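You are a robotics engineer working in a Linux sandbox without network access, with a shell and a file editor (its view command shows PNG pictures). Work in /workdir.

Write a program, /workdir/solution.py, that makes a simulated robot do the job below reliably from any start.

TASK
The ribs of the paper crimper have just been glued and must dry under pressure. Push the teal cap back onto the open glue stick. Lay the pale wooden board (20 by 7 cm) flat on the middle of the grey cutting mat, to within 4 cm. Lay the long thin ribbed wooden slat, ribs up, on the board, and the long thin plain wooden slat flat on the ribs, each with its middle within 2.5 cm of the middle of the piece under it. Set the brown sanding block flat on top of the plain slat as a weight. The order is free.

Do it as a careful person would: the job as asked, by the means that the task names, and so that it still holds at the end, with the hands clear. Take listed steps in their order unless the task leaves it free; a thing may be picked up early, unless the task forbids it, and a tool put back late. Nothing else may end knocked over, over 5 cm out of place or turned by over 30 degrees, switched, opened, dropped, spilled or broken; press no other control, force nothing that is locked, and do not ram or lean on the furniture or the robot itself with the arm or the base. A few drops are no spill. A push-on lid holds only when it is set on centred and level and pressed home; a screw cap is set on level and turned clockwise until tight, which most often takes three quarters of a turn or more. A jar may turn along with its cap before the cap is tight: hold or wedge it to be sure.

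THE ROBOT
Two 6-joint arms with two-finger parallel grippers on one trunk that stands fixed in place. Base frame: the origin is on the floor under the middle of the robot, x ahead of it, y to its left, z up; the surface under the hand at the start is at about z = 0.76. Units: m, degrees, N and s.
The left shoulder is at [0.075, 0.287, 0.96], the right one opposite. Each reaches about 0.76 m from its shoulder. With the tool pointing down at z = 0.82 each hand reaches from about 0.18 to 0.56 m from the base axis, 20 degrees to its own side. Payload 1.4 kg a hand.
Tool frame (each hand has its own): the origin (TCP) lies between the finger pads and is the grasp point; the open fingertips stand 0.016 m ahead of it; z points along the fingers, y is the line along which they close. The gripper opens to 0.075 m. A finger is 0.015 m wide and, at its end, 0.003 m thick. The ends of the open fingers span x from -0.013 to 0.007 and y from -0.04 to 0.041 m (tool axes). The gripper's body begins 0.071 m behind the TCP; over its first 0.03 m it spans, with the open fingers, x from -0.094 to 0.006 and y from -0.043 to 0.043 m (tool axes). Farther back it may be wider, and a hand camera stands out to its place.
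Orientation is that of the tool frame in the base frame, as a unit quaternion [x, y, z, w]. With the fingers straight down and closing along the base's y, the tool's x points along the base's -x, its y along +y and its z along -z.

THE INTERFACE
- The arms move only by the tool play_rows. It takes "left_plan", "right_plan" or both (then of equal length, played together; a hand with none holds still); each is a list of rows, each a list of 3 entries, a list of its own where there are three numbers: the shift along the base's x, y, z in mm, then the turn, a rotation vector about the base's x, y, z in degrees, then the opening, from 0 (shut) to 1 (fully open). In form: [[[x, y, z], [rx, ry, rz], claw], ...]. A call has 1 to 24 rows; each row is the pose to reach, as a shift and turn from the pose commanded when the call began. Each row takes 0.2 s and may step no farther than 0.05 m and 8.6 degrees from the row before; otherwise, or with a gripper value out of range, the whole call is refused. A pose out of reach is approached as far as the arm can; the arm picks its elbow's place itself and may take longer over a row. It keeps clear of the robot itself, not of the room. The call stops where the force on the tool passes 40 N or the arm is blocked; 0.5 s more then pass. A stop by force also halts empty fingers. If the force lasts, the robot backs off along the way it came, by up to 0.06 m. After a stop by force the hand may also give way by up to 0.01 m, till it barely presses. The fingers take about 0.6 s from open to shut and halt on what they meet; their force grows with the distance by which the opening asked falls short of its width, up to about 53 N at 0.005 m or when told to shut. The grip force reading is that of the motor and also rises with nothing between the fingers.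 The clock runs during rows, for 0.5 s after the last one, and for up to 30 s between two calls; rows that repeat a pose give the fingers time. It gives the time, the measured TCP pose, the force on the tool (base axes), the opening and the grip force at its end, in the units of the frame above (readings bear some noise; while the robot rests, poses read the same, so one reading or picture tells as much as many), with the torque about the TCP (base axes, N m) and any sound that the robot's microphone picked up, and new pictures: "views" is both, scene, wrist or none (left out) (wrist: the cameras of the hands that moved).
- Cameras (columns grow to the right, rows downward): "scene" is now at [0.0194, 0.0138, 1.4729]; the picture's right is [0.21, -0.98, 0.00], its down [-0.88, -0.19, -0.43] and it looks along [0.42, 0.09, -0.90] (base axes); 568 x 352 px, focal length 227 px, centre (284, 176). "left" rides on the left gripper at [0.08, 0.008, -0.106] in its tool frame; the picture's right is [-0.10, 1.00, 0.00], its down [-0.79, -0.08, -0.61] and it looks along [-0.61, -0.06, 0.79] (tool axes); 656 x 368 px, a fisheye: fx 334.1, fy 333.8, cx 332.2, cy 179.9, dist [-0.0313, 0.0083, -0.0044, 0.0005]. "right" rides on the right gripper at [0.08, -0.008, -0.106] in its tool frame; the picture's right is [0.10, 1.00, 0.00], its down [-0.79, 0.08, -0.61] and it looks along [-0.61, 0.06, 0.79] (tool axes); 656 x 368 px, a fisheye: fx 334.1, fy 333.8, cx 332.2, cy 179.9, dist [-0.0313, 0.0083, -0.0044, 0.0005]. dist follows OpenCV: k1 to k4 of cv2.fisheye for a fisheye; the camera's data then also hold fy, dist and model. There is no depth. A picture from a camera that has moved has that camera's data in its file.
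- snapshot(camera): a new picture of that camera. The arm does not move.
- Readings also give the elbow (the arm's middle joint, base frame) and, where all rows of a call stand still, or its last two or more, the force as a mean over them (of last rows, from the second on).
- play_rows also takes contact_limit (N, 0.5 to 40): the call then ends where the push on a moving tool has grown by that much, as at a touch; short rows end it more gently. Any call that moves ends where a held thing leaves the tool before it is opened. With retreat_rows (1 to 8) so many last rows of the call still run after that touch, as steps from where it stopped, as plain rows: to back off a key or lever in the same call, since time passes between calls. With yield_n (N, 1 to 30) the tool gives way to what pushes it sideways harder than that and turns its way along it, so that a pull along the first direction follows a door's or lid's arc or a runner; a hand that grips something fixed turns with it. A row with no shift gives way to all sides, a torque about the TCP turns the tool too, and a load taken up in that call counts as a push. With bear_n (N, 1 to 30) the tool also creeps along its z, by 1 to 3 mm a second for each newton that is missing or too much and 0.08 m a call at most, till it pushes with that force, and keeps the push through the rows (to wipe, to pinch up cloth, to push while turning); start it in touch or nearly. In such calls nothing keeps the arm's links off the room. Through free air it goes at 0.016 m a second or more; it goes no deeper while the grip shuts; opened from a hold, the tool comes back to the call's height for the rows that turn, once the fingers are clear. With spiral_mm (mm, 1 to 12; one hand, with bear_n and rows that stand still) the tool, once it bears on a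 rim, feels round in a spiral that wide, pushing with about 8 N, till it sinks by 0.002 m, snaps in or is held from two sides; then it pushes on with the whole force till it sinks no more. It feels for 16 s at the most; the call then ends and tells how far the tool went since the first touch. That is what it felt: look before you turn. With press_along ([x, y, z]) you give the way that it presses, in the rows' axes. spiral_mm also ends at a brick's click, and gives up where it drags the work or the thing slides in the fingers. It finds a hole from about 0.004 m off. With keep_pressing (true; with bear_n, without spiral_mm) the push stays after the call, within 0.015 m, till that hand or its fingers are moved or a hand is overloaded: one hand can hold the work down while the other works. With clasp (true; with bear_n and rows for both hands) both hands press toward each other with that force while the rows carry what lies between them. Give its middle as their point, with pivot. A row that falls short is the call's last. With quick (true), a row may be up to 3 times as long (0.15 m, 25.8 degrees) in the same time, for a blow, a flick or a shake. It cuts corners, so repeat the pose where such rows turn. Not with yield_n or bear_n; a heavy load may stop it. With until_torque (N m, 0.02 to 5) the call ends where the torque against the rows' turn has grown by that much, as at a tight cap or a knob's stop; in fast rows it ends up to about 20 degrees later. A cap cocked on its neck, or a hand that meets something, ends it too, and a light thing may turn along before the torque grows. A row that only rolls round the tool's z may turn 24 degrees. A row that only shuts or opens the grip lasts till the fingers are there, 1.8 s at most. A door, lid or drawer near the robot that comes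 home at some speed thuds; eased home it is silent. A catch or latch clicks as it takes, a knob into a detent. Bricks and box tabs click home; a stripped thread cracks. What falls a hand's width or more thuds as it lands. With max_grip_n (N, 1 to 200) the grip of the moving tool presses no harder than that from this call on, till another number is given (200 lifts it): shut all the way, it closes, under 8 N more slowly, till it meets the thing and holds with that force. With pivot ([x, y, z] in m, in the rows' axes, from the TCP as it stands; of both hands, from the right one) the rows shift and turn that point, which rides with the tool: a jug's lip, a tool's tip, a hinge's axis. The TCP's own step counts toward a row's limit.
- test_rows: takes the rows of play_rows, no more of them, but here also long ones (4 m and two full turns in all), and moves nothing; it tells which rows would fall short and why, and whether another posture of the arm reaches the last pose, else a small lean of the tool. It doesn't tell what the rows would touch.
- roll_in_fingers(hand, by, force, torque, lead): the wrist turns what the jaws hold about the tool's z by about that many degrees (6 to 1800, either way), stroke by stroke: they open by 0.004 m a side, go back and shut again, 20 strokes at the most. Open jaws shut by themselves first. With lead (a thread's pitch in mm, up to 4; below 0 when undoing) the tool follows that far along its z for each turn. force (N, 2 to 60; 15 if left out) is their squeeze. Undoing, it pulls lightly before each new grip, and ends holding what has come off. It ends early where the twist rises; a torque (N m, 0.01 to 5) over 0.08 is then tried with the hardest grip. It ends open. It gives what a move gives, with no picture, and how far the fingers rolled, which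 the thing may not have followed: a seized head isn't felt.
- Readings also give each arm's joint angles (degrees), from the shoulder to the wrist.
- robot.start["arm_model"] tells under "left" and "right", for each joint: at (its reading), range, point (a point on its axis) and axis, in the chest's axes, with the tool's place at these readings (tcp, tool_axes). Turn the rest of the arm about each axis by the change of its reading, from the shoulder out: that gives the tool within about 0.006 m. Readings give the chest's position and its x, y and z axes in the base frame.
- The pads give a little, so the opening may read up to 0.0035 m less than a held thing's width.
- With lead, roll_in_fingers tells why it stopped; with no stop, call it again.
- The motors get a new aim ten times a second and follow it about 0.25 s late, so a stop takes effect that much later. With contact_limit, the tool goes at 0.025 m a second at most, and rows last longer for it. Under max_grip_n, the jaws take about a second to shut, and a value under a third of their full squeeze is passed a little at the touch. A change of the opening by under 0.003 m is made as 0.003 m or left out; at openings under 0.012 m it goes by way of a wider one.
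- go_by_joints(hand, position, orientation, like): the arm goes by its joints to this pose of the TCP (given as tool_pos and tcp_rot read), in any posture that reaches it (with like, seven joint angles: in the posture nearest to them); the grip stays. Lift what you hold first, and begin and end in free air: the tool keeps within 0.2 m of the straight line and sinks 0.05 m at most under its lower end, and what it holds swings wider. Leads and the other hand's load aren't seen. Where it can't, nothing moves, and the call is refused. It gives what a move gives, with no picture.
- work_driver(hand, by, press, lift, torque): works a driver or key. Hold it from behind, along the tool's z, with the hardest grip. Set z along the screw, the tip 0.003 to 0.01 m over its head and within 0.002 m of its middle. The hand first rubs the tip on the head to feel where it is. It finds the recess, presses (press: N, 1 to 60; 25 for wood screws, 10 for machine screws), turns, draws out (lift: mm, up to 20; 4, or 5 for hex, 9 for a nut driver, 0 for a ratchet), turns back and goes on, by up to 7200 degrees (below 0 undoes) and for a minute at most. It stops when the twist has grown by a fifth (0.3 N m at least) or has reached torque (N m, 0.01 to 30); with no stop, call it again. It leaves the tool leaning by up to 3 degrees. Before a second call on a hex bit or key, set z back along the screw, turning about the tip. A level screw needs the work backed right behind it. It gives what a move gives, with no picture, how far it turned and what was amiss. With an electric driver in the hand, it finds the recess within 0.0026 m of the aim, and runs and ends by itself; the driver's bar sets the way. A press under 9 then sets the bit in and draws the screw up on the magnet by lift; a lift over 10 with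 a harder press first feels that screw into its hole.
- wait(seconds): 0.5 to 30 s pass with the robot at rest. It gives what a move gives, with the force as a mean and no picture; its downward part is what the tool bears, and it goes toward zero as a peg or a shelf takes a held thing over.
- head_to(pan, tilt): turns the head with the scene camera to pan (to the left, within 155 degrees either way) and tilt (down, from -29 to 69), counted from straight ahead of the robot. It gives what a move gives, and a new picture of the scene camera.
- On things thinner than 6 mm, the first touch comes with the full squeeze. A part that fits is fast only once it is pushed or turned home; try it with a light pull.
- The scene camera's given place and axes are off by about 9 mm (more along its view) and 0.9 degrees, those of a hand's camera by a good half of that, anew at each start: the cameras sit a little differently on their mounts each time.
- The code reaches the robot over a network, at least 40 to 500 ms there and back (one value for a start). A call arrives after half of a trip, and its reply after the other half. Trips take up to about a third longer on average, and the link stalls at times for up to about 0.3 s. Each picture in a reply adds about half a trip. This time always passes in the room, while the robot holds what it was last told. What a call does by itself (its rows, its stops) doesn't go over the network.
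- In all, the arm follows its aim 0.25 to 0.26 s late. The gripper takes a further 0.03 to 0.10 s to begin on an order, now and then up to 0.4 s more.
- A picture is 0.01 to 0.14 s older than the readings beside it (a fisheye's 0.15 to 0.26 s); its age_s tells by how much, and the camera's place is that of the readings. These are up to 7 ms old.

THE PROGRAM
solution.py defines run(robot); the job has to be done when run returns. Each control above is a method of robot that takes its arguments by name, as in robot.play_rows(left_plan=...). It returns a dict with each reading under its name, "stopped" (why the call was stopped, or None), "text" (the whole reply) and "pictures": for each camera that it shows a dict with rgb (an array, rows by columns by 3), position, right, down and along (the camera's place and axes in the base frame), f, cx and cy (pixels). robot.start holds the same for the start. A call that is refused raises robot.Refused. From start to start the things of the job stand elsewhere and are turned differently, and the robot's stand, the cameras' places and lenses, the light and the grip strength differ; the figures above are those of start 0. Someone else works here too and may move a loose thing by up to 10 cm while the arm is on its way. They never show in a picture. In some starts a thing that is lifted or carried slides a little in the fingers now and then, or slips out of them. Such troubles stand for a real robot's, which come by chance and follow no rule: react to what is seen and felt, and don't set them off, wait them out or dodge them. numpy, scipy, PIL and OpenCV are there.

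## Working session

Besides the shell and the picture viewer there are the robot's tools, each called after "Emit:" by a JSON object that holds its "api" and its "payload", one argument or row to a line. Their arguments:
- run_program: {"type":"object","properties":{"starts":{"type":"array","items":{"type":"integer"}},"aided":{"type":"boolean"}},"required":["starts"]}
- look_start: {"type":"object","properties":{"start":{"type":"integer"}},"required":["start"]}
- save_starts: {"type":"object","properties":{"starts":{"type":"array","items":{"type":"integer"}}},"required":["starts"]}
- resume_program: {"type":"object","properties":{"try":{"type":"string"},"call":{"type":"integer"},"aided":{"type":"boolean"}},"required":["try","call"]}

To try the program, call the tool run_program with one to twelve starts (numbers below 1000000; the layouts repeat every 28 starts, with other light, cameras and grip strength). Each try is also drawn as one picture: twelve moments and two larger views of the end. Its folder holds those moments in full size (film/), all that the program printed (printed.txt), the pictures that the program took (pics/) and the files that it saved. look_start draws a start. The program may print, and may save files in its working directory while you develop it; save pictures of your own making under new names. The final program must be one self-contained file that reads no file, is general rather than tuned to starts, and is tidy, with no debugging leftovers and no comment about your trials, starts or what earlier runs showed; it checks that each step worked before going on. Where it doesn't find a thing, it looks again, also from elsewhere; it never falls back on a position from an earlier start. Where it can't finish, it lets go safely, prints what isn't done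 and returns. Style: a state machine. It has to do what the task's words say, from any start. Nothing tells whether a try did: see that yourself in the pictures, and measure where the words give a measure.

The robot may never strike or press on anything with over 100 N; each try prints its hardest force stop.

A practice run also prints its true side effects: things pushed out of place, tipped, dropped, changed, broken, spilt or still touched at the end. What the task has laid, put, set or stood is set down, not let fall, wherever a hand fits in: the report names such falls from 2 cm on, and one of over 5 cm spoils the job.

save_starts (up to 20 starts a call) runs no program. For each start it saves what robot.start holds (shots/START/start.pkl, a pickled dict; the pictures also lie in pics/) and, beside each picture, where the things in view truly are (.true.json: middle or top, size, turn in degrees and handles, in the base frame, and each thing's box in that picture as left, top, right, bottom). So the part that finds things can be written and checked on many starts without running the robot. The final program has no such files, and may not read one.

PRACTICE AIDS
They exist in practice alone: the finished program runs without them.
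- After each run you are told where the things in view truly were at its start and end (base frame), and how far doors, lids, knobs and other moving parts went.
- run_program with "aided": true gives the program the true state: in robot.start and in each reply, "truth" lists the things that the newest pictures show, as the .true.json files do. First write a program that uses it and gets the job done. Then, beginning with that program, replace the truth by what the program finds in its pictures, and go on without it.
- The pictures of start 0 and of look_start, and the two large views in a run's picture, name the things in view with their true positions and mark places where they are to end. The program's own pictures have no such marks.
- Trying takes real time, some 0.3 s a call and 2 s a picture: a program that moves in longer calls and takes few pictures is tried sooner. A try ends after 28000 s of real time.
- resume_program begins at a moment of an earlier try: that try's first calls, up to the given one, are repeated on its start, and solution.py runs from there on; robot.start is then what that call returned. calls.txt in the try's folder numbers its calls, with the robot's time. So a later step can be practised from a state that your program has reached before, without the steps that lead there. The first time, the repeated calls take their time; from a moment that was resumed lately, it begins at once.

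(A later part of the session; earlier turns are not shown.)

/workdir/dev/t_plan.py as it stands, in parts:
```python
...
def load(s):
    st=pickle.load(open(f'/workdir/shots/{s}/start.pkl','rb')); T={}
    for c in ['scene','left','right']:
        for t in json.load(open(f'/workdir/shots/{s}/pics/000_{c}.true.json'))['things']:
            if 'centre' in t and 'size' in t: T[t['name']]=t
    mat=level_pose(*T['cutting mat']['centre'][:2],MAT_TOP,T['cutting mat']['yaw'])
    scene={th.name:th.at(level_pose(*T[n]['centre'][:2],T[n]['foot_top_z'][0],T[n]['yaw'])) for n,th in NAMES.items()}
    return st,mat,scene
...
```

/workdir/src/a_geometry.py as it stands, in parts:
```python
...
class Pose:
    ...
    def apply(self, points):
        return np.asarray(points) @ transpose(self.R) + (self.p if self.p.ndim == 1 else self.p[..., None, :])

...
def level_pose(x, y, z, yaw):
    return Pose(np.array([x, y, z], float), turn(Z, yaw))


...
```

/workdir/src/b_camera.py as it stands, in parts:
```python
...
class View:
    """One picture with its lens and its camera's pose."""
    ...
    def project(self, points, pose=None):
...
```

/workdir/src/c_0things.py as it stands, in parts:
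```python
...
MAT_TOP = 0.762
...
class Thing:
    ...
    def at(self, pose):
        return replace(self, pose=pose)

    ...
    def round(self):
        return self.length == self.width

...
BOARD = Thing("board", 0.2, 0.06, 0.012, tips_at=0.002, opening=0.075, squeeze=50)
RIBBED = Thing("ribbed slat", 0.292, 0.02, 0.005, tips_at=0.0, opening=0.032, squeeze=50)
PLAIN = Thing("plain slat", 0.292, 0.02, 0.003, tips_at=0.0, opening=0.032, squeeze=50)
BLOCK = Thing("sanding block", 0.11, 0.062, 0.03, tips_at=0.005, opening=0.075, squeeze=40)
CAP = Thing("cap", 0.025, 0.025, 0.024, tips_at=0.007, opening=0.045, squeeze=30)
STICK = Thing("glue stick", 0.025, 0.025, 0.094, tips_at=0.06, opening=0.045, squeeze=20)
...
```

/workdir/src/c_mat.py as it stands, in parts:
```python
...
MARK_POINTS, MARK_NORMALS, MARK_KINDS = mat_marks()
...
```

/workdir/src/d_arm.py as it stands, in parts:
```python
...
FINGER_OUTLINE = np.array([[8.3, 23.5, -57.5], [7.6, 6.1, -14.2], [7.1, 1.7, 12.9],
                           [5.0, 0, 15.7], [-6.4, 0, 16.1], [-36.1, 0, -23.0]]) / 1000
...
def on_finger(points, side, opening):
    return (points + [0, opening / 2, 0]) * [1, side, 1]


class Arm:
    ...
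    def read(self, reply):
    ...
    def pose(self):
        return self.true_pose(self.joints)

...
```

Emit:
{"api": "run_program", "payload": {
  "starts": [4,5,6,10,11,12,13,15,16,19,20,21],
  "aided": true
}}

```text
start 4: the program ran to its end; ended at 1175 s after 401 calls; force stops 0; side effects: glue stick/cap on the floor; picture: runs/013_start4/film.png
truly, at the start (base frame, m): glue stick middle [0.544, 0.087, 0.806], turned 154.0 degrees; scrap board middle [0.45, -0.146, 0.768], turned -33.0 degrees; cutting mat top [0.517, 0.019, 0.762], turned -45.0 degrees; three-rib crimper slat middle [0.601, -0.197, 0.762], turned 45.0 degrees; spare slat middle [0.346, 0.202, 0.762], turned 45.0 degrees; sanding block middle [0.486, 0.155, 0.777], turned -164.0 degrees; glue stick cap middle [0.332, -0.021, 0.774], turned -45.0 degrees; cutting mat middle [0.517, 0.019, 0.761], turned -45.0 degrees
truly, at the end (base frame, m): glue stick middle [0.544, 0.087, 0.806], turned 155.0 degrees; scrap board middle [0.45, -0.146, 0.768], turned -33.0 degrees; cutting mat top [0.517, 0.019, 0.762], turned -45.0 degrees; three-rib crimper slat middle [0.601, -0.197, 0.762], turned 45.0 degrees; spare slat middle [0.346, 0.202, 0.762], turned 45.0 degrees; sanding block middle [0.486, 0.155, 0.777], turned -164.0 degrees; cutting mat middle [0.517, 0.019, 0.761], turned -45.0 degrees
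truly, parts that move: pen button slides from 0 (shut) to 5 (open) mm: -0 at the start, -0 to -0 on the way, -0 at the end; spring clamp arm turns from 0 (shut) to 36 (open) degrees: -0 at the start, -0 to -0 on the way, -0 at the end; spring clamp arm turns from 0 (shut) to 36 (open) degrees: -0 at the start, -0 to -0 on the way, -0 at the end
PRESS_CAP: the cap does not go over the glue stick's neck
GRASP: the cap is not held: the fingers are 0 mm apart
PRESS_CAP: the cap does not go over the glue stick's neck
PRESS_CAP: the cap does not go over the glue stick's neck
PRESS_CAP: the cap does not go over the glue stick's neck
GRASP: the left arm was stopped: stopped in row 2 (left hand): the held thing left the tool; the commanded pose is now the measured one
GRASP: the left arm was stopped: out of reach
GRASP: the left arm was stopped: out of reach
GRASP: the left arm was stopped: out of reach
GRASP: the left arm was stopped: out of reach
GRASP: the left arm was stopped: out of reach
GRASP: the left arm was stopped: out of reach
GRASP: the left arm was stopped: out of reach
GRASP: the left arm was stopped: out of reach
GRASP: the left arm was stopped: out of reach
Not done: the cap is not on the glue stick; the board is not in its place; the ribbed slat is not in its place; the plain slat is not in its place; the sanding block is not in its place

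start 5: the program ran to its end; ended at 753 s after 247 calls; force stops 0; side effects: none; picture: runs/013_start5/film.png
truly, at the start (base frame, m): glue stick middle [0.346, -0.027, 0.806], turned 134.0 degrees; scrap board middle [0.411, -0.186, 0.768], turned -43.0 degrees; cutting mat top [0.482, -0.017, 0.762], turned -45.0 degrees; three-rib crimper slat middle [0.645, -0.189, 0.762], turned 45.0 degrees; spare slat middle [0.273, 0.106, 0.762], turned 45.0 degrees; sanding block middle [0.583, 0.091, 0.777], turned 158.0 degrees; glue stick cap middle [0.297, -0.056, 0.774], turned -45.0 degrees; cutting mat middle [0.482, -0.017, 0.761], turned -45.0 degrees
truly, at the end (base frame, m): glue stick middle [0.346, -0.027, 0.806], turned 134.0 degrees; scrap board middle [0.411, -0.186, 0.768], turned -43.0 degrees; cutting mat top [0.482, -0.017, 0.762], turned -45.0 degrees; three-rib crimper slat middle [0.645, -0.189, 0.762], turned 45.0 degrees; spare slat middle [0.273, 0.106, 0.762], turned 45.0 degrees; sanding block middle [0.583, 0.091, 0.777], turned 158.0 degrees; glue stick cap middle [0.297, -0.056, 0.774], turned -45.0 degrees; cutting mat middle [0.482, -0.017, 0.761], turned -45.0 degrees
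truly, parts that move: pen button slides from 0 (shut) to 5 (open) mm: -0 at the start, -0 to -0 on the way, -0 at the end
GRASP: the right arm was stopped: out of reach
GRASP: the right arm was stopped: out of reach
GRASP: the right arm was stopped: out of reach
GRASP: the right arm was stopped: out of reach
GRASP: the right arm was stopped: out of reach
GRASP: the right arm was stopped: out of reach
GRASP: the right arm was stopped: out of reach
GRASP: the right arm was stopped: out of reach
GRASP: the right arm was stopped: out of reach
GRASP: the right arm was stopped: out of reach
GRASP: the right arm was stopped: out of reach
GRASP: the right arm was stopped: out of reach
GRASP: the right arm was stopped: out of reach
GRASP: the right arm was stopped: out of reach
GRASP: the right arm was stopped: out of reach
Not done: the cap is not on the glue stick; the board is not in its place; the ribbed slat is not in its place; the plain slat is not in its place; the sanding block is not in its place

start 6: the program ran to its end; ended at 344 s after 159 calls; force stops 0; side effects: none; picture: runs/013_start6/film.png
truly, at the start (base frame, m): glue stick middle [0.316, -0.077, 0.806], turned -98.0 degrees; scrap board middle [0.46, -0.238, 0.768], turned -107.0 degrees; cutting mat top [0.482, -0.088, 0.762], turned -45.0 degrees; three-rib crimper slat middle [0.577, -0.325, 0.762], turned 45.0 degrees; spare slat middle [0.369, 0.075, 0.762], turned 45.0 degrees; sanding block middle [0.564, -0.045, 0.777], turned 40.0 degrees; glue stick cap middle [0.297, -0.127, 0.774], turned -45.0 degrees; cutting mat middle [0.482, -0.088, 0.761], turned -45.0 degrees; ballpoint pen middle [0.665, -0.477, 0.768], turned -144.0 degrees
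truly, at the end (base frame, m): glue stick middle [0.316, -0.077, 0.806], turned -98.0 degrees; scrap board middle [0.473, -0.098, 0.768], turned -50.0 degrees; cutting mat top [0.482, -0.088, 0.762], turned -45.0 degrees; three-rib crimper slat middle [0.472, -0.098, 0.776], turned -50.0 degrees; spare slat middle [0.472, -0.099, 0.78], turned -50.0 degrees; sanding block middle [0.471, -0.097, 0.797], turned -50.0 degrees; glue stick cap middle [0.316, -0.077, 0.844], turned -89.0 degrees; cutting mat middle [0.482, -0.088, 0.761], turned -45.0 degrees
truly, parts that move: pen button slides from 0 (shut) to 5 (open) mm: -0 at the start, -0 to -0 on the way, -0 at the end; spring clamp arm turns from 0 (shut) to 36 (open) degrees: -0 at the start, -0 to -0 on the way, -0 at the end; spring clamp arm turns from 0 (shut) to 36 (open) degrees: -0 at the start, -0 to -0 on the way, -0 at the end; spring clamp arm turns from 0 (shut) to 36 (open) degrees: -0 at the start, -0 to -0 on the way, -0 at the end
Done: the cap is on, and the board, both slats and the block are stacked on the mat.

start 10: the program ran to its end; ended at 268 s after 137 calls; force stops 0; side effects: none; picture: runs/013_start10/film.png
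truly, at the start (base frame, m): glue stick middle [0.385, 0.021, 0.806], turned 3.0 degrees; scrap board middle [0.491, -0.085, 0.768], turned -142.0 degrees; cutting mat top [0.482, 0.054, 0.762], turned -45.0 degrees; three-rib crimper slat middle [0.692, -0.052, 0.762], turned 45.0 degrees; spare slat middle [0.314, 0.242, 0.762], turned 45.0 degrees; sanding block middle [0.566, 0.131, 0.777], turned 176.0 degrees; glue stick cap middle [0.297, 0.014, 0.774], turned -45.0 degrees; cutting mat middle [0.482, 0.054, 0.761], turned -45.0 degrees
truly, at the end (base frame, m): glue stick middle [0.386, 0.021, 0.806], turned 3.0 degrees; scrap board middle [0.481, 0.039, 0.768], turned -71.0 degrees; cutting mat top [0.482, 0.054, 0.762], turned -45.0 degrees; three-rib crimper slat middle [0.482, 0.043, 0.776], turned 110.0 degrees; spare slat middle [0.482, 0.042, 0.78], turned -70.0 degrees; sanding block middle [0.48, 0.042, 0.797], turned 110.0 degrees; glue stick cap middle [0.386, 0.021, 0.844], turned -78.0 degrees
truly, parts that move: pen button slides from 0 (shut) to 5 (open) mm: -0 at the start, -0 to -0 on the way, -0 at the end; spring clamp arm turns from 0 (shut) to 36 (open) degrees: -0 at the start, -0 to -0 on the way, -0 at the end; spring clamp arm turns from 0 (shut) to 36 (open) degrees: -0 at the start, -0 to -0 on the way, -0 at the end; spring clamp arm turns from 0 (shut) to 36 (open) degrees: -0 at the start, -0 to -0 on the way, -0 at the end
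Done: the cap is on, and the board, both slats and the block are stacked on the mat.

start 11: the program ran to its end; ended at 675 s after 242 calls; force stops 0; side effects: none; picture: runs/013_start11/film.png
truly, at the start (base frame, m): glue stick middle [0.351, -0.095, 0.806], turned -158.0 degrees; scrap board middle [0.492, -0.116, 0.768], turned 32.0 degrees; cutting mat top [0.482, -0.017, 0.762], turned -45.0 degrees; three-rib crimper slat middle [0.705, -0.091, 0.762], turned 45.0 degrees; spare slat middle [0.337, 0.185, 0.762], turned 45.0 degrees; sanding block middle [0.467, 0.074, 0.777], turned -96.0 degrees; glue stick cap middle [0.297, -0.056, 0.774], turned -45.0 degrees; cutting mat middle [0.482, -0.017, 0.761], turned -45.0 degrees
truly, at the end (base frame, m): glue stick middle [0.351, -0.095, 0.806], turned -158.0 degrees; scrap board middle [0.492, -0.116, 0.768], turned 32.0 degrees; cutting mat top [0.482, -0.017, 0.762], turned -45.0 degrees; three-rib crimper slat middle [0.705, -0.091, 0.762], turned 45.0 degrees; spare slat middle [0.337, 0.185, 0.762], turned 45.0 degrees; sanding block middle [0.467, 0.074, 0.777], turned -96.0 degrees; glue stick cap middle [0.296, -0.058, 0.774], turned -44.0 degrees; cutting mat middle [0.482, -0.017, 0.761], turned -45.0 degrees
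truly, parts that move: pen button slides from 0 (shut) to 5 (open) mm: -0 at the start, -0 to -0 on the way, -0 at the end
GRASP: the right arm was stopped: out of reach
GRASP: the right arm was stopped: out of reach
GRASP: the right arm was stopped: out of reach
GRASP: the right arm was stopped: out of reach
GRASP: the right arm was stopped: out of reach
GRASP: the right arm was stopped: out of reach
GRASP: the right arm was stopped: out of reach
GRASP: the right arm was stopped: out of reach
GRASP: the right arm was stopped: out of reach
GRASP: the right arm was stopped: out of reach
GRASP: the right arm was stopped: out of reach
GRASP: the right arm was stopped: out of reach
GRASP: the right arm was stopped: out of reach
GRASP: the right arm was stopped: out of reach
GRASP: the right arm was stopped: out of reach
Not done: the cap is not on the glue stick; the board is not in its place; the ribbed slat is not in its place; the plain slat is not in its place; the sanding block is not in its place

start 12: the program ran to its end; ended at 336 s after 162 calls; force stops 0; side effects: none; picture: runs/013_start12/film.png
truly, at the start (base frame, m): glue stick middle [0.45, 0.127, 0.806], turned -83.0 degrees; scrap board middle [0.424, -0.134, 0.768], turned 144.0 degrees; cutting mat top [0.482, -0.017, 0.762], turned -45.0 degrees; three-rib crimper slat middle [0.681, -0.135, 0.762], turned 45.0 degrees; spare slat middle [0.348, 0.249, 0.762], turned 45.0 degrees; sanding block middle [0.498, 0.024, 0.777], turned -73.0 degrees; glue stick cap middle [0.297, -0.057, 0.774], turned -45.0 degrees; cutting mat middle [0.482, -0.017, 0.761], turned -45.0 degrees; finished prop bag middle [0.637, 0.495, 0.783]
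truly, at the end (base frame, m): glue stick middle [0.45, 0.127, 0.806], turned -83.0 degrees; scrap board middle [0.484, -0.015, 0.768], turned 180.0 degrees; cutting mat top [0.482, -0.017, 0.762], turned -45.0 degrees; three-rib crimper slat middle [0.484, -0.014, 0.776], turned 0.0 degrees; spare slat middle [0.484, -0.015, 0.78], turned 0.0 degrees; sanding block middle [0.484, -0.015, 0.797], turned 0.0 degrees; glue stick cap middle [0.45, 0.127, 0.844], turned -60.0 degrees
truly, parts that move: pen button slides from 0 (shut) to 5 (open) mm: -0 at the start, -0 to -0 on the way, -0 at the end; spring clamp arm turns from 0 (shut) to 36 (open) degrees: -0 at the start, -0 to -0 on the way, -0 at the end; spring clamp arm turns from 0 (shut) to 36 (open) degrees: -0 at the start, -0 to -0 on the way, -0 at the end; spring clamp arm turns from 0 (shut) to 36 (open) degrees: -0 at the start, -0 to -0 on the way, -0 at the end
Done: the cap is on, and the board, both slats and the block are stacked on the mat.

start 13: the program ran to its end; ended at 1201 s after 425 calls; force stops 0; side effects: none; picture: runs/013_start13/film.png
truly, at the start (base frame, m): glue stick middle [0.349, 0.069, 0.806], turned -72.0 degrees; scrap board middle [0.388, -0.141, 0.768], turned -15.0 degrees; cutting mat top [0.446, 0.019, 0.762], turned -45.0 degrees; three-rib crimper slat middle [0.704, -0.146, 0.762], turned 45.0 degrees; spare slat middle [0.245, 0.104, 0.762], turned 45.0 degrees; sanding block middle [0.469, 0.089, 0.777], turned 142.0 degrees; glue stick cap middle [0.262, -0.021, 0.774], turned -45.0 degrees; cutting mat middle [0.446, 0.019, 0.761], turned -45.0 degrees; pen button middle [0.576, -0.409, 0.767], slid to -0.0 (shut 0.0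, open 0.005)
truly, at the end (base frame, m): glue stick middle [0.349, 0.069, 0.806], turned -72.0 degrees; scrap board middle [0.444, 0.017, 0.768], turned 30.0 degrees; cutting mat top [0.446, 0.019, 0.762], turned -45.0 degrees; three-rib crimper slat middle [0.444, 0.016, 0.776], turned 30.0 degrees; spare slat middle [0.245, 0.104, 0.762], turned 45.0 degrees; sanding block middle [0.474, 0.178, 0.777], turned 120.0 degrees; glue stick cap middle [0.349, 0.069, 0.844], turned -45.0 degrees; cutting mat middle [0.446, 0.019, 0.761], turned -45.0 degrees
truly, parts that move: pen button slides from 0 (shut) to 5 (open) mm: -0 at the start, -0 to -0 on the way, -0 at the end; spring clamp arm turns from 0 (shut) to 36 (open) degrees: -0 at the start, -0 to -0 on the way, -0 at the end; spring clamp arm turns from 0 (shut) to 36 (open) degrees: -0 at the start, -0 to -0 on the way, -0 at the end; spring clamp arm turns from 0 (shut) to 36 (open) degrees: -0 at the start, -0 to -0 on the way, -0 at the end
GRASP: the left arm was stopped: out of reach
GRASP: the left arm was stopped: out of reach
GRASP: the left arm was stopped: out of reach
GRASP: the left arm was stopped: out of reach
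GRASP: the left arm was stopped: out of reach
GRASP: the left arm was stopped: out of reach
GRASP: the left arm was stopped: out of reach
GRASP: the left arm was stopped: out of reach
GRASP: the left arm was stopped: out of reach
GRASP: the left arm was stopped: out of reach
GRASP: the left arm was stopped: out of reach
GRASP: the left arm was stopped: out of reach
GRASP: the left arm was stopped: out of reach
GRASP: the left arm was stopped: out of reach
GRASP: the left arm was stopped: out of reach
Not done: the plain slat is not in its place; the sanding block is not in its place

start 15: the program ran to its end; ended at 349 s after 144 calls; force stops 0; side effects: none; picture: runs/013_start15/film.png
truly, at the start (base frame, m): glue stick middle [0.449, 0.151, 0.806], turned 60.0 degrees; scrap board middle [0.507, -0.052, 0.768], turned -148.0 degrees; cutting mat top [0.517, 0.019, 0.762], turned -45.0 degrees; three-rib crimper slat middle [0.739, -0.04, 0.762], turned 45.0 degrees; spare slat middle [0.392, 0.202, 0.762], turned 45.0 degrees; sanding block middle [0.591, 0.168, 0.777], turned 145.0 degrees; glue stick cap middle [0.332, -0.021, 0.774], turned -45.0 degrees; cutting mat middle [0.517, 0.019, 0.761], turned -45.0 degrees
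truly, at the end (base frame, m): glue stick middle [0.449, 0.15, 0.806], turned 60.0 degrees; scrap board middle [0.518, 0.019, 0.768], turned 180.0 degrees; cutting mat top [0.517, 0.019, 0.762], turned -45.0 degrees; three-rib crimper slat middle [0.52, 0.018, 0.776], turned 0.0 degrees; spare slat middle [0.52, 0.017, 0.78], turned 0.0 degrees; sanding block middle [0.52, 0.017, 0.797], turned 179.0 degrees; glue stick cap middle [0.449, 0.15, 0.844], turned -45.0 degrees
truly, parts that move: pen button slides from 0 (shut) to 5 (open) mm: -0 at the start, -0 to -0 on the way, -0 at the end; spring clamp arm turns from 0 (shut) to 36 (open) degrees: -0 at the start, -0 to -0 on the way, -0 at the end; spring clamp arm turns from 0 (shut) to 36 (open) degrees: -0 at the start, -0 to -0 on the way, -0 at the end; spring clamp arm turns from 0 (shut) to 36 (open) degrees: -0 at the start, -0 to -0 on the way, -0 at the end
Done: the cap is on, and the board, both slats and the block are stacked on the mat.

start 16: the program ran to its end; ended at 928 s after 343 calls; force stops 0; side effects: glue stick was pushed out of place; picture: runs/013_start16/film.png
truly, at the start (base frame, m): glue stick middle [0.47, -0.025, 0.806], turned 40.0 degrees; scrap board middle [0.51, -0.166, 0.768], turned 33.0 degrees; cutting mat top [0.517, -0.052, 0.762], turned -45.0 degrees; three-rib crimper slat middle [0.707, -0.151, 0.762], turned 45.0 degrees; spare slat middle [0.354, 0.139, 0.762], turned 45.0 degrees; sanding block middle [0.503, 0.082, 0.777], turned 144.0 degrees; glue stick cap middle [0.332, -0.092, 0.774], turned -45.0 degrees; cutting mat middle [0.517, -0.052, 0.761], turned -45.0 degrees
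truly, at the end (base frame, m): glue stick middle [0.589, 0.045, 0.806], turned 45.0 degrees; scrap board middle [0.511, -0.064, 0.768], turned -29.0 degrees; three-rib crimper slat middle [0.512, -0.064, 0.776], turned -29.0 degrees; spare slat middle [0.516, -0.065, 0.78], turned -29.0 degrees; sanding block middle [0.516, -0.066, 0.797], turned 151.0 degrees; cutting mat middle [0.517, -0.052, 0.761], turned -45.0 degrees; glue stick cap middle [0.589, 0.045, 0.844], turned -9.0 degrees; ballpoint pen middle [0.7, -0.441, 0.768], turned -144.0 degrees; pen button middle [0.647, -0.48, 0.767], slid to -0.0 (shut 0.0, open 0.005)
truly, parts that move: pen button slides from 0 (shut) to 5 (open) mm: -0 at the start, -0 to -0 on the way, -0 at the end; spring clamp arm turns from 0 (shut) to 36 (open) degrees: -0 at the start, -0 to -0 on the way, -0 at the end; spring clamp arm turns from 0 (shut) to 36 (open) degrees: -0 at the start, -0 to -0 on the way, -0 at the end; spring clamp arm turns from 0 (shut) to 36 (open) degrees: -0 at the start, -0 to -0 on the way, -0 at the end
SET_DOWN: the glue stick was held up over its place
SET_DOWN: the sanding block was held up over its place
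DECIDE: there is no way to move the glue stick
DECIDE: there is no way to move the glue stick
DECIDE: there is no way to move the glue stick
DECIDE: there is no way to move the glue stick
DECIDE: there is no way to move the glue stick
DECIDE: there is no way to move the glue stick
DECIDE: there is no way to move the glue stick
DECIDE: there is no way to move the glue stick
DECIDE: there is no way to move the glue stick
DECIDE: there is no way to move the glue stick
DECIDE: there is no way to move the glue stick
DECIDE: there is no way to move the glue stick
DECIDE: there is no way to move the glue stick
Not done: the glue stick is not back in its place

start 19: the program ran to its end; ended at 437 s after 187 calls; force stops 0; side effects: none; picture: runs/013_start19/film.png
truly, at the start (base frame, m): glue stick middle [0.429, 0.032, 0.806], turned 13.0 degrees; scrap board middle [0.471, -0.089, 0.768], turned 83.0 degrees; cutting mat top [0.482, -0.017, 0.762], turned -45.0 degrees; three-rib crimper slat middle [0.66, -0.308, 0.762], turned 45.0 degrees; spare slat middle [0.363, 0.177, 0.762], turned 45.0 degrees; sanding block middle [0.542, 0.138, 0.777], turned 39.0 degrees; glue stick cap middle [0.297, -0.057, 0.774], turned -45.0 degrees; cutting mat middle [0.482, -0.017, 0.761], turned -45.0 degrees
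truly, at the end (base frame, m): glue stick middle [0.434, 0.068, 0.806], turned 13.0 degrees; scrap board middle [0.462, -0.035, 0.768], turned -9.0 degrees; three-rib crimper slat middle [0.463, -0.034, 0.776], turned -9.0 degrees; spare slat middle [0.463, -0.034, 0.78], turned -9.0 degrees; sanding block middle [0.462, -0.034, 0.797], turned -9.0 degrees
truly, parts that move: pen button slides from 0 (shut) to 5 (open) mm: -0 at the start, -0 to -0 on the way, -0 at the end; spring clamp arm turns from 0 (shut) to 36 (open) degrees: -0 at the start, -0 to -0 on the way, -0 at the end; spring clamp arm turns from 0 (shut) to 36 (open) degrees: -0 at the start, -0 to -0 on the way, -0 at the end; spring clamp arm turns from 0 (shut) to 36 (open) degrees: -0 at the start, -0 to -0 on the way, -0 at the end
Done: the cap is on, and the board, both slats and the block are stacked on the mat.

start 20: the program ran to its end; ended at 273 s after 139 calls; force stops 0; side effects: none; picture: runs/013_start20/film.png
truly, at the start (base frame, m): glue stick middle [0.359, 0.035, 0.806], turned 52.0 degrees; scrap board middle [0.415, -0.085, 0.768], turned 164.0 degrees; cutting mat top [0.479, -0.002, 0.762], turned -90.0 degrees; three-rib crimper slat middle [0.542, -0.309, 0.762], turned 0.0 degrees; spare slat middle [0.388, 0.274, 0.762], turned 0.0 degrees; sanding block middle [0.573, 0.077, 0.777], turned 113.0 degrees; glue stick cap middle [0.32, 0.1, 0.774], turned -90.0 degrees; cutting mat middle [0.479, -0.002, 0.761], turned -90.0 degrees; pen button middle [0.268, -0.397, 0.767], slid to -0.0 (shut 0.0, open 0.005); ballpoint pen middle [0.333, -0.407, 0.768], turned 171.0 degrees
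truly, at the end (base frame, m): glue stick middle [0.359, 0.035, 0.806], turned 52.0 degrees; scrap board middle [0.476, -0.005, 0.768], turned 130.0 degrees; cutting mat top [0.479, -0.003, 0.762], turned -90.0 degrees; three-rib crimper slat middle [0.477, -0.005, 0.776], turned -50.0 degrees; spare slat middle [0.476, -0.005, 0.78], turned -50.0 degrees; sanding block middle [0.474, -0.004, 0.797], turned 130.0 degrees; pen button middle [0.268, -0.397, 0.767], slid to -0.0 (shut 0.0, open 0.005); ballpoint pen middle [0.333, -0.407, 0.768], turned 171.0 degrees; pink bag print middle [0.437, -0.551, 0.771], its own corners [[0.257, -0.733, 0.76], [0.671, -0.653, 0.76], [0.616, -0.369, 0.76], [0.202, -0.449, 0.76]], 100% lying open; glue stick cap middle [0.359, 0.035, 0.844], turned -91.0 degrees
truly, parts that move: pen button slides from 0 (shut) to 5 (open) mm: -0 at the start, -0 to -0 on the way, -0 at the end; spring clamp arm turns from 0 (shut) to 36 (open) degrees: -0 at the start, -0 to -0 on the way, -0 at the end; spring clamp arm turns from 0 (shut) to 36 (open) degrees: -0 at the start, -0 to -0 on the way, -0 at the end; spring clamp arm turns from 0 (shut) to 36 (open) degrees: -0 at the start, -0 to -0 on the way, -0 at the end
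Done: the cap is on, and the board, both slats and the block are stacked on the mat.

start 21: the program ran to its end; ended at 420 s after 182 calls; force stops 0; side effects: none; picture: runs/013_start21/film.png
truly, at the start (base frame, m): glue stick middle [0.49, 0.066, 0.806], turned -94.0 degrees; scrap board middle [0.458, -0.156, 0.768], turned -2.0 degrees; cutting mat top [0.517, 0.019, 0.762], turned -45.0 degrees; three-rib crimper slat middle [0.73, -0.042, 0.762], turned 45.0 degrees; spare slat middle [0.373, 0.265, 0.762], turned 45.0 degrees; sanding block middle [0.588, 0.063, 0.777], turned -138.0 degrees; glue stick cap middle [0.332, -0.021, 0.774], turned -45.0 degrees; cutting mat middle [0.517, 0.019, 0.761], turned -45.0 degrees
truly, at the end (base frame, m): glue stick middle [0.484, 0.103, 0.806], turned -94.0 degrees; scrap board middle [0.52, 0.007, 0.768], turned 9.0 degrees; three-rib crimper slat middle [0.521, 0.006, 0.776], turned 9.0 degrees; spare slat middle [0.524, 0.005, 0.78], turned 9.0 degrees; sanding block middle [0.523, 0.006, 0.797], turned -171.0 degrees
truly, parts that move: pen button slides from 0 (shut) to 5 (open) mm: -0 at the start, -0 to -0 on the way, -0 at the end; spring clamp arm turns from 0 (shut) to 36 (open) degrees: -0 at the start, -0 to -0 on the way, -0 at the end; spring clamp arm turns from 0 (shut) to 36 (open) degrees: -0 at the start, -0 to -0 on the way, -0 at the end; spring clamp arm turns from 0 (shut) to 36 (open) degrees: -0 at the start, -0 to -0 on the way, -0 at the end
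Done: the cap is on, and the board, both slats and the block are stacked on the mat.
```

```bash
cd /workdir && head -50 runs/013_start4/out.txt | cut -c1-200; echo ......; sed -n 1,14p runs/013_start5/out.txt | cut -c1-200; grep -m2 -i -B1 -A1 "reach" runs/013_start5/calls.txt | cut -c1-600; ls runs/013_start5
```

```text
   look 0 l start 394 / 405 jump [ 5.9 -1.2  1.6 -3.3 -2.4 -1.5]
   look 1 r start 489 / 435 jump [ 1.4  1.3  4.7 -0.5 -1.6 -2.1]
   look 3 l survey 257 / 409 jump [-1.8 -1.7  1.3  0.3 -0.1 -0.2]
   look 4 r survey 483 / 418 jump [-0.6  0.8  0.7  0.1  0.  -0. ]
== cap left tilt 20 lean 0 off -3 cost 0.4 [ 0.332 -0.021  0.762] -45 -> [0.544 0.087 0.832] -60 4s
   look 5 l approach 187 / 355 jump [ 1.6 -3.6  0.3  0.2 -0.2  0.2]
   look 6 l approach 207 / 409 jump [ 0.7  0.5 -0.7  0.3  0.1 -0.1]
   look 7 l carry 158 / 317 jump [ 0.5 -0.4 -0.2  0.2 -0.  -0. ]
     in hand cap true-believed [-10.7   9.3  -0.2] dyaw -2.1 tilt 1 op 0.0234
   look 8 l carry 159 / 316 jump [ 1.8 -1.3  3.2 -0.4 -0.4 -0.2]
     in hand cap true-believed [-15.1   4.3   4.3] dyaw -2.9 tilt 0 op 0.0234
   look 9 l press_cap 160 / 300 jump [-0.6  1.3 -1.2  0.2 -0.1 -0.1]
     in hand cap true-believed [-14.5   3.    1.7] dyaw -2.3 tilt 14 op 0.0234
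   look 10 l press_cap 162 / 300 jump [ 0.3 -0.1  0.5 -0.  -0.1 -0. ]
     in hand cap true-believed [-15.6   4.2   2.4] dyaw -2.7 tilt 15 op 0.0234
!! press_cap Trouble("the cap does not go over the glue stick's neck")
   touch [-1.5  1.1 -0.2] aim depth -9.1 F [-0.3  1.8  4.8]
   look 12 l survey 252 / 406 jump [-0.8  0.5 -0.5  0.1  0.1  0.1]
   look 13 r survey 486 / 418 jump [-0.1 -0.  -0.1  0.  -0.  -0. ]
== cap left tilt 20 lean 0 off -4 cost 0.4 [ 0.331 -0.005  0.762] -45 -> [0.544 0.087 0.832] -45 5s
   look 14 l approach 210 / 373 jump [-0.1 -0.1  0.1  0.  -0.   0. ]
   look 15 l approach 152 / 392 jump [-0.2 -0.  -0.4  0.1  0.1 -0.1]
!! grasp Trouble('the cap is not held: the fingers are 0 mm apart')
   look 17 l survey 261 / 410 jump [-0.6  0.5 -0.3  0.1  0.1  0.1]
   look 18 r survey 494 / 417 jump [ 0.1  0.   0.1  0.  -0.   0. ]
== cap left tilt 20 lean 0 off -4 cost 0.4 [0.317 0.015 0.762] -45 -> [0.544 0.087 0.832] -45 15s
   look 19 l approach 171 / 329 jump [-0.1  0.1 -0.3  0.   0.   0. ]
   look 20 l approach 197 / 398 jump [-0.3  0.3 -0.7  0.1  0.  -0.1]
   look 21 l carry 147 / 339 jump [ 0.1 -0.2  0.1  0.1 -0.  -0.1]
     in hand cap true-believed [-7.  13.1 -1. ] dyaw -6.0 tilt 0 op 0.0246
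   look 22 l carry 166 / 331 jump [ 0.6 -0.5  1.  -0.1 -0.1 -0.1]
     in hand cap true-believed [-7.5  8.3  3.8] dyaw -6.1 tilt 0 op 0.0246
   look 23 l press_cap 163 / 296 jump [-0.3  0.6 -0.7  0.1 -0.  -0.1]
     in hand cap true-believed [-7.   8.   2.2] dyaw -6.3 tilt 14 op 0.0246
   look 24 l press_cap 163 / 296 jump [ 0.1 -0.   0.1  0.  -0.  -0. ]
     in hand cap true-believed [-7.8  8.2  1.9] dyaw -5.7 tilt 15 op 0.0246
!! press_cap Trouble("the cap does not go over the glue stick's neck")
   touch [-0.4 -0.7 -0.3] aim depth -8.5 F [-2.1  1.8  6.4]
   look 26 l survey 256 / 404 jump [-0.3  0.2  0.   0.   0.   0. ]
   look 27 r survey 494 / 419 jump [-0.1 -0.   0.2  0.1 -0.   0. ]
== cap left tilt 20 lean 0 off -4 cost 0.4 [0.321 0.028 0.762] -45 -> [0.544 0.087 0.832] -45 7s
   look 28 l approach 168 / 320 jump [-0.2  0.2 -0.1  0.   0.   0. ]
   look 29 l approach 203 / 401 jump [-0.2  0.  -0.5  0.1  0.  -0.1]
   look 30 l carry 159 / 340 jump [ 0.2 -0.2 -0.1  0.1 -0.  -0.1]
     in hand cap true-believed [-5.8 12.8 -0.5] dyaw -6.8 tilt 1 op 0.0245
   look 31 l carry 174 / 327 jump [ 0.6 -0.5  0.7 -0.  -0.1 -0.1]
     in hand cap true-believed [-5.2  9.2  3.1] dyaw -7.3 tilt 1 op 0.0245
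   look 32 l press_cap 166 / 292 jump [-0.3  0.5 -0.7  0.1 -0.  -0.1]
     in hand cap true-believed [-5.8  8.8  1.5] dyaw -7.3 tilt 13 op 0.0245
   look 33 l press_cap 162 / 296 jump [ 0.2 -0.3  0.5 -0.  -0.  -0. ]
......
   look 0 l start 483 / 401 jump [3.1 6.9 5.1 0.8 2.3 2.6]
   look 1 r start 506 / 442 jump [-0.6  3.4  4.7  2.4 -1.2  0.3]
   look 3 l survey 492 / 441 jump [ 1.4  1.3  1.  -0.   0.1  0. ]
   look 4 r survey 550 / 474 jump [ 0.1 -4.2 -0.3  0.1  0.1 -0.1]
== cap right tilt 25 lean 0 off -1 cost 0.7 [ 0.297 -0.056  0.762] -45 -> [ 0.346 -0.027  0.832] -15 3s
   look 5 r approach 262 / 210 jump [ 0.  -2.5 -0.7 -0.2  0.2 -0. ]
   look 6 r approach 325 / 279 jump [-0.7 -1.2 -0.7 -0.2  0.2  0.1]
!! grasp Trouble('the right arm was stopped: out of reach')
   look 8 l survey 493 / 438 jump [ 0.6  0.6 -0.2  0.  -0.1  0.1]
   look 9 r survey 552 / 479 jump [-0.6  0.6 -0.  -0.   0.   0.1]
== cap right tilt 25 lean 0 off -1 cost 0.7 [ 0.297 -0.056  0.762] -45 -> [ 0.346 -0.027  0.832] -15 7s
   look 10 r approach 249 / 206 jump [ 0.  -0.4 -0.4 -0.1  0.1 -0. ]
   look 11 r approach 327 / 283 jump [-0.4 -0.5 -0.6 -0.1  0.1  0. ]
!! grasp Trouble('the right arm was stopped: out of reach')
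calls.txt
film
film.png
log.pkl
out.txt
pics
printed.txt
solution.py
```

```bash
cd /workdir && grep -v "look" runs/013_start16/out.txt | cut -c1-190 | head -75
```

```text
== cap right tilt 20 lean 0 off -2 cost 0.2 [ 0.332 -0.092  0.762] -45 -> [ 0.47  -0.025  0.832] -15 4s
     in hand cap true-believed [ 8.  -6.3 -2.8] dyaw 1.1 tilt 1 op 0.0241
     in hand cap true-believed [7.9 4.6 0.5] dyaw 0.9 tilt 2 op 0.0241
     in hand cap true-believed [ 1.2 -6.   0.1] dyaw 0.8 tilt 15 op 0.0241
     in hand cap true-believed [ 0.7 -3.9  1.2] dyaw 1.1 tilt 15 op 0.0241
   touch [ 2.3 -0.1 -4.8] aim depth -13.9 F [2.3 1.6 2.8]
   press [-0.9  0.1 -8.7] [1.6 0.6 0.6] F [2.7 1.2 6.1]
   press [-3.6  1.3 -9.6] [2.5 1.  0.8] F [-2.  -1.3  6.6]
   press [ -3.9   1.5 -10.4] [3.2 1.6 0.9] F [-2.5 -0.7  8.4]
   HEARD/STOP snap None 85.8 [array([ 0.7,  0.1, -0.8]), array([ 0.5,  1.5, 13. ])] [0.0749, 0.0241]
   press [ -4.5   1.5 -12. ] [3.7 2.3 0.8] F [ 0.5  1.5 13. ]
   placed [ 1.   0.3 -0. ] dyaw 1.0 tilt 0
== glue stick left tilt 20 lean 0 off -0 cost 0.2 [ 0.471 -0.025  0.762] 40 -> [0.464 0.011 0.762] 40 58s
     in hand glue stick true-believed [ -0.   -2.2 -12.5] dyaw 5.0 tilt 0 op 0.0252
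     in hand glue stick true-believed [ -0.   -1.6 -13.4] dyaw 5.1 tilt 0 op 0.0248
     in hand glue stick true-believed [  0.1  -2.3 -12.4] dyaw 5.1 tilt 0 op 0.0248
   touch [ 2.2 -0.2 11.5] aim depth -10.2 F [-1.1  0.2  6.9]
!! set_down Trouble('the glue stick was held up over its place')
   touch [ 4.4 -0.4 11.1] aim depth -10.6 F [ 3.7 -2.3  8.3]
== glue stick left tilt 30 lean 0 off -1 cost 0.8 [ 0.477 -0.027  0.762] 40 -> [0.591 0.044 0.762] 40 67s
     in hand glue stick true-believed [ 0.1 -0.3 -0.6] dyaw 5.2 tilt 2 op 0.0252
     in hand glue stick true-believed [-0.8  0.  -0.6] dyaw 5.3 tilt 1 op 0.0252
     in hand glue stick true-believed [-0.7 -0.2 -0.5] dyaw 5.1 tilt 1 op 0.0252
   touch [-1.3 -0.2 -0.4] aim depth -11.3 F [-6.6  3.6  0.3]
   placed [-0.6  1.9 -3. ] dyaw 5.0 tilt 0
== board right tilt 14 lean 0 off -3 cost 0.1 [ 0.51  -0.166  0.762] 33 -> [ 0.507 -0.062  0.762] -30 2s
     in hand board true-believed [ 1.3 -0.1 -3.8] dyaw 0.3 tilt 1 op 0.059
     in hand board true-believed [5.1 0.6 2.3] dyaw 0.2 tilt 1 op 0.059
     in hand board true-believed [ 4.6 -0.3  0.3] dyaw 0.0 tilt 1 op 0.059
   touch [ 0.5  0.2 -0.9] aim depth -6.7 F [ 1.3 -0.6  1.3]
   placed [4.4 0.1 0. ] dyaw 0.0 tilt 0
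== ribbed slat right tilt 35 lean 0 off -66 cost 1.9 [ 0.707 -0.151  0.76 ] 45 -> [ 0.511 -0.064  0.774] -30 4s
   touch [ 0.5 -0.5 -5.6] aim depth -5.1 F [ 4.9 -0.2 -0.8]
     in hand ribbed slat true-believed [ 0.5 -0.8  4.2] dyaw 0.4 tilt 1 op 0.0184
     in hand ribbed slat true-believed [-1.  -1.2 -3.5] dyaw 0.8 tilt 2 op 0.0184
     in hand ribbed slat true-believed [-2.   0.1 -4.2] dyaw 0.1 tilt 2 op 0.0184
   touch [1.7 2.3 1.5] aim depth -9.5 F [-0.7 -0.9  3.8]
   placed [ 0.4  1.4 -0.5] dyaw 0.0 tilt 0
== plain slat right tilt 14 lean 0 off -18 cost 0.1 [0.354 0.139 0.76 ] 45 -> [ 0.512 -0.063  0.779] -30 9s
   touch [0.6 0.2 1. ] aim depth -10.3 F [-1.3  0.4  2.5]
     in hand plain slat true-believed [ 1.  -2.1 -2.1] dyaw 0.9 tilt 1 op 0.0184
     in hand plain slat true-believed [2.8 0.2 0.2] dyaw 0.9 tilt 1 op 0.0184
     in hand plain slat true-believed [ 2.9 -0.4 -0.4] dyaw 1.1 tilt 1 op 0.0184
   touch [ 0.2  0.3 -0.7] aim depth -10.4 F [-3.1 -0.4  1.7]
   placed [ 3.6 -0.2 -0.5] dyaw 1.0 tilt 0
== sanding block left tilt 25 lean 0 off -5 cost 0.5 [0.504 0.082 0.762] 144 -> [ 0.515 -0.065  0.782] 151 1s
     in hand sanding block true-believed [ 1.2  0.4 -0.7] dyaw -0.0 tilt 1 op 0.0612
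     in hand sanding block true-believed [-0.4 -0.1 -6.9] dyaw 0.6 tilt 1 op 0.0612
     in hand sanding block true-believed [-0.2 -0.3 -7.5] dyaw 0.1 tilt 1 op 0.0612
   touch [-1.   0.2  6.4] aim depth -11.1 F [ 8.7 -7.1  7.1]
!! set_down Trouble('the sanding block was held up over its place')
   touch [ 0.5 -1.4 11.4] aim depth -9.8 F [-3.9  1.4  8.4]
== sanding block left tilt 25 lean 0 off -5 cost 0.6 [0.503 0.079 0.762] 144 -> [ 0.516 -0.066  0.782] 151 1s
     in hand sanding block true-believed [ 0.7  0.4 -1. ] dyaw 0.1 tilt 1 op 0.0612
     in hand sanding block true-believed [-0.6  0.2 -0.4] dyaw 0.1 tilt 0 op 0.0612
     in hand sanding block true-believed [ 0.1  0.5 -0.2] dyaw 0.1 tilt 0 op 0.0612
   touch [ 0.1 -0.1  0.5] aim depth -11.1 F [ 2.  -2.3  3.3]
   placed [-0.5  0.2  0. ] dyaw 0.0 tilt 0
!! decide Trouble('there is no way to move the glue stick')
!! decide Trouble('there is no way to move the glue stick')
!! decide Trouble('there is no way to move the glue stick')
!! decide Trouble('there is no way to move the glue stick')
!! decide Trouble('there is no way to move the glue stick')
!! decide Trouble('there is no way to move the glue stick')
!! decide Trouble('there is no way to move the glue stick')
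!! decide Trouble('there is no way to move the glue stick')
!! decide Trouble('there is no way to move the glue stick')
!! decide Trouble('there is no way to move the glue stick')
!! decide Trouble('there is no way to move the glue stick')
!! decide Trouble('there is no way to move the glue stick')
!! decide Trouble('there is no way to move the glue stick')
```

```bash
cd /workdir && cat > dev/lib.py <<'E'
import sys,json,pickle,time,glob
exec(''.join(open(f).read() for f in sorted(glob.glob('/workdir/src/[a-g]_*.py'))))
np.set_printoptions(precision=3,suppress=True,linewidth=200)
NAMES={'scrap board':BOARD,'three-rib crimper slat':RIBBED,'spare slat':PLAIN,'sanding block':BLOCK,'glue stick':STICK,'glue stick cap':CAP}
def log(run): return pickle.load(open(f'/workdir/runs/{run}/log.pkl','rb'))
def pic(e):
    p=dict(e['pic']); p['rgb']=cv2.imdecode(np.frombuffer(p['rgb'],np.uint8),1); return p
def view(e):
    v=View(pic(e))
    if 'pose' in e: v.pose=Pose(*e['pose'])
    return v
def true_mat(e):
    t=e['T']['cutting mat']; return level_pose(*t['centre'][:2],MAT_TOP,t['yaw'])
def true_scene(e):
    out={}
    for n,th in NAMES.items():
        if n in e['T']:
            t=e['T'][n]; z=t['centre'][2]-(.089 if th is STICK else th.height)/2
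            out[th.name]=th.at(level_pose(*t['centre'][:2],z,t['yaw']))
    return out
def dots(im,px,col,sc):
    for p in px.reshape(-1,2):
        if np.all(abs(p)<3000): cv2.circle(im,tuple(int(round(c)) for c in (p+.5)*sc*4-2),3,col,-1,cv2.LINE_AA,2)
def big(e,sc): return cv2.resize(pic(e)['rgb'],None,fx=sc,fy=sc,interpolation=cv2.INTER_CUBIC)
def save(ims,cols):
    h=max(i.shape[0] for i in ims); w=max(i.shape[1] for i in ims)
    ims=[cv2.copyMakeBorder(i,0,h-i.shape[0],0,w-i.shape[1],0) for i in ims]
    while len(ims)%cols: ims.append(ims[0]*0)
    cv2.imwrite('/tmp/m.png',np.vstack([np.hstack(ims[i:i+cols]) for i in range(0,len(ims),cols)])[...,::-1])
E
python3 - <<'E'
exec(open('/workdir/dev/lib.py').read())
ims=[]
for run,k in (('013_start4',6),('013_start4',9),('013_start16',7),('013_start16',8)):
    e=log(run)[k]; v=view(e); im=big(e,1.5); print(run,k,e['fit'],{k:e['pic'][k] for k in ('f','fy','cx','cy','dist')},e['mount'][0])
    dots(im,v.project(true_mat(e).apply(MARK_POINTS)),(255,0,0),1.5)
    for s in (1,-1): dots(im,v.project(on_finger(FINGER_OUTLINE,s,e['opening']),Pose(*e['mount'])),(0,255,255),1.5)
    for t in true_scene(e).values(): dots(im,v.project(t.pose.apply(t.corners)),(0,0,255),1.5)
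    ims.append(im)
save(ims,2)
E
```

```text
013_start4 6 (207, 409) {'f': 334.1, 'fy': 333.8, 'cx': 332.2, 'cy': 179.9, 'dist': array([-0.031,  0.008, -0.004,  0.001])} [ 0.08   0.002 -0.105]
013_start4 9 (160, 300) {'f': 334.1, 'fy': 333.8, 'cx': 332.2, 'cy': 179.9, 'dist': array([-0.031,  0.008, -0.004,  0.001])} [ 0.08   0.002 -0.105]
013_start16 7 (160, 255) {'f': 334.1, 'fy': 333.8, 'cx': 332.2, 'cy': 179.9, 'dist': array([-0.031,  0.008, -0.004,  0.001])} [ 0.086 -0.013 -0.108]
013_start16 8 (111, 249) {'f': 334.1, 'fy': 333.8, 'cx': 332.2, 'cy': 179.9, 'dist': array([-0.031,  0.008, -0.004,  0.001])} [ 0.085 -0.012 -0.109]
```

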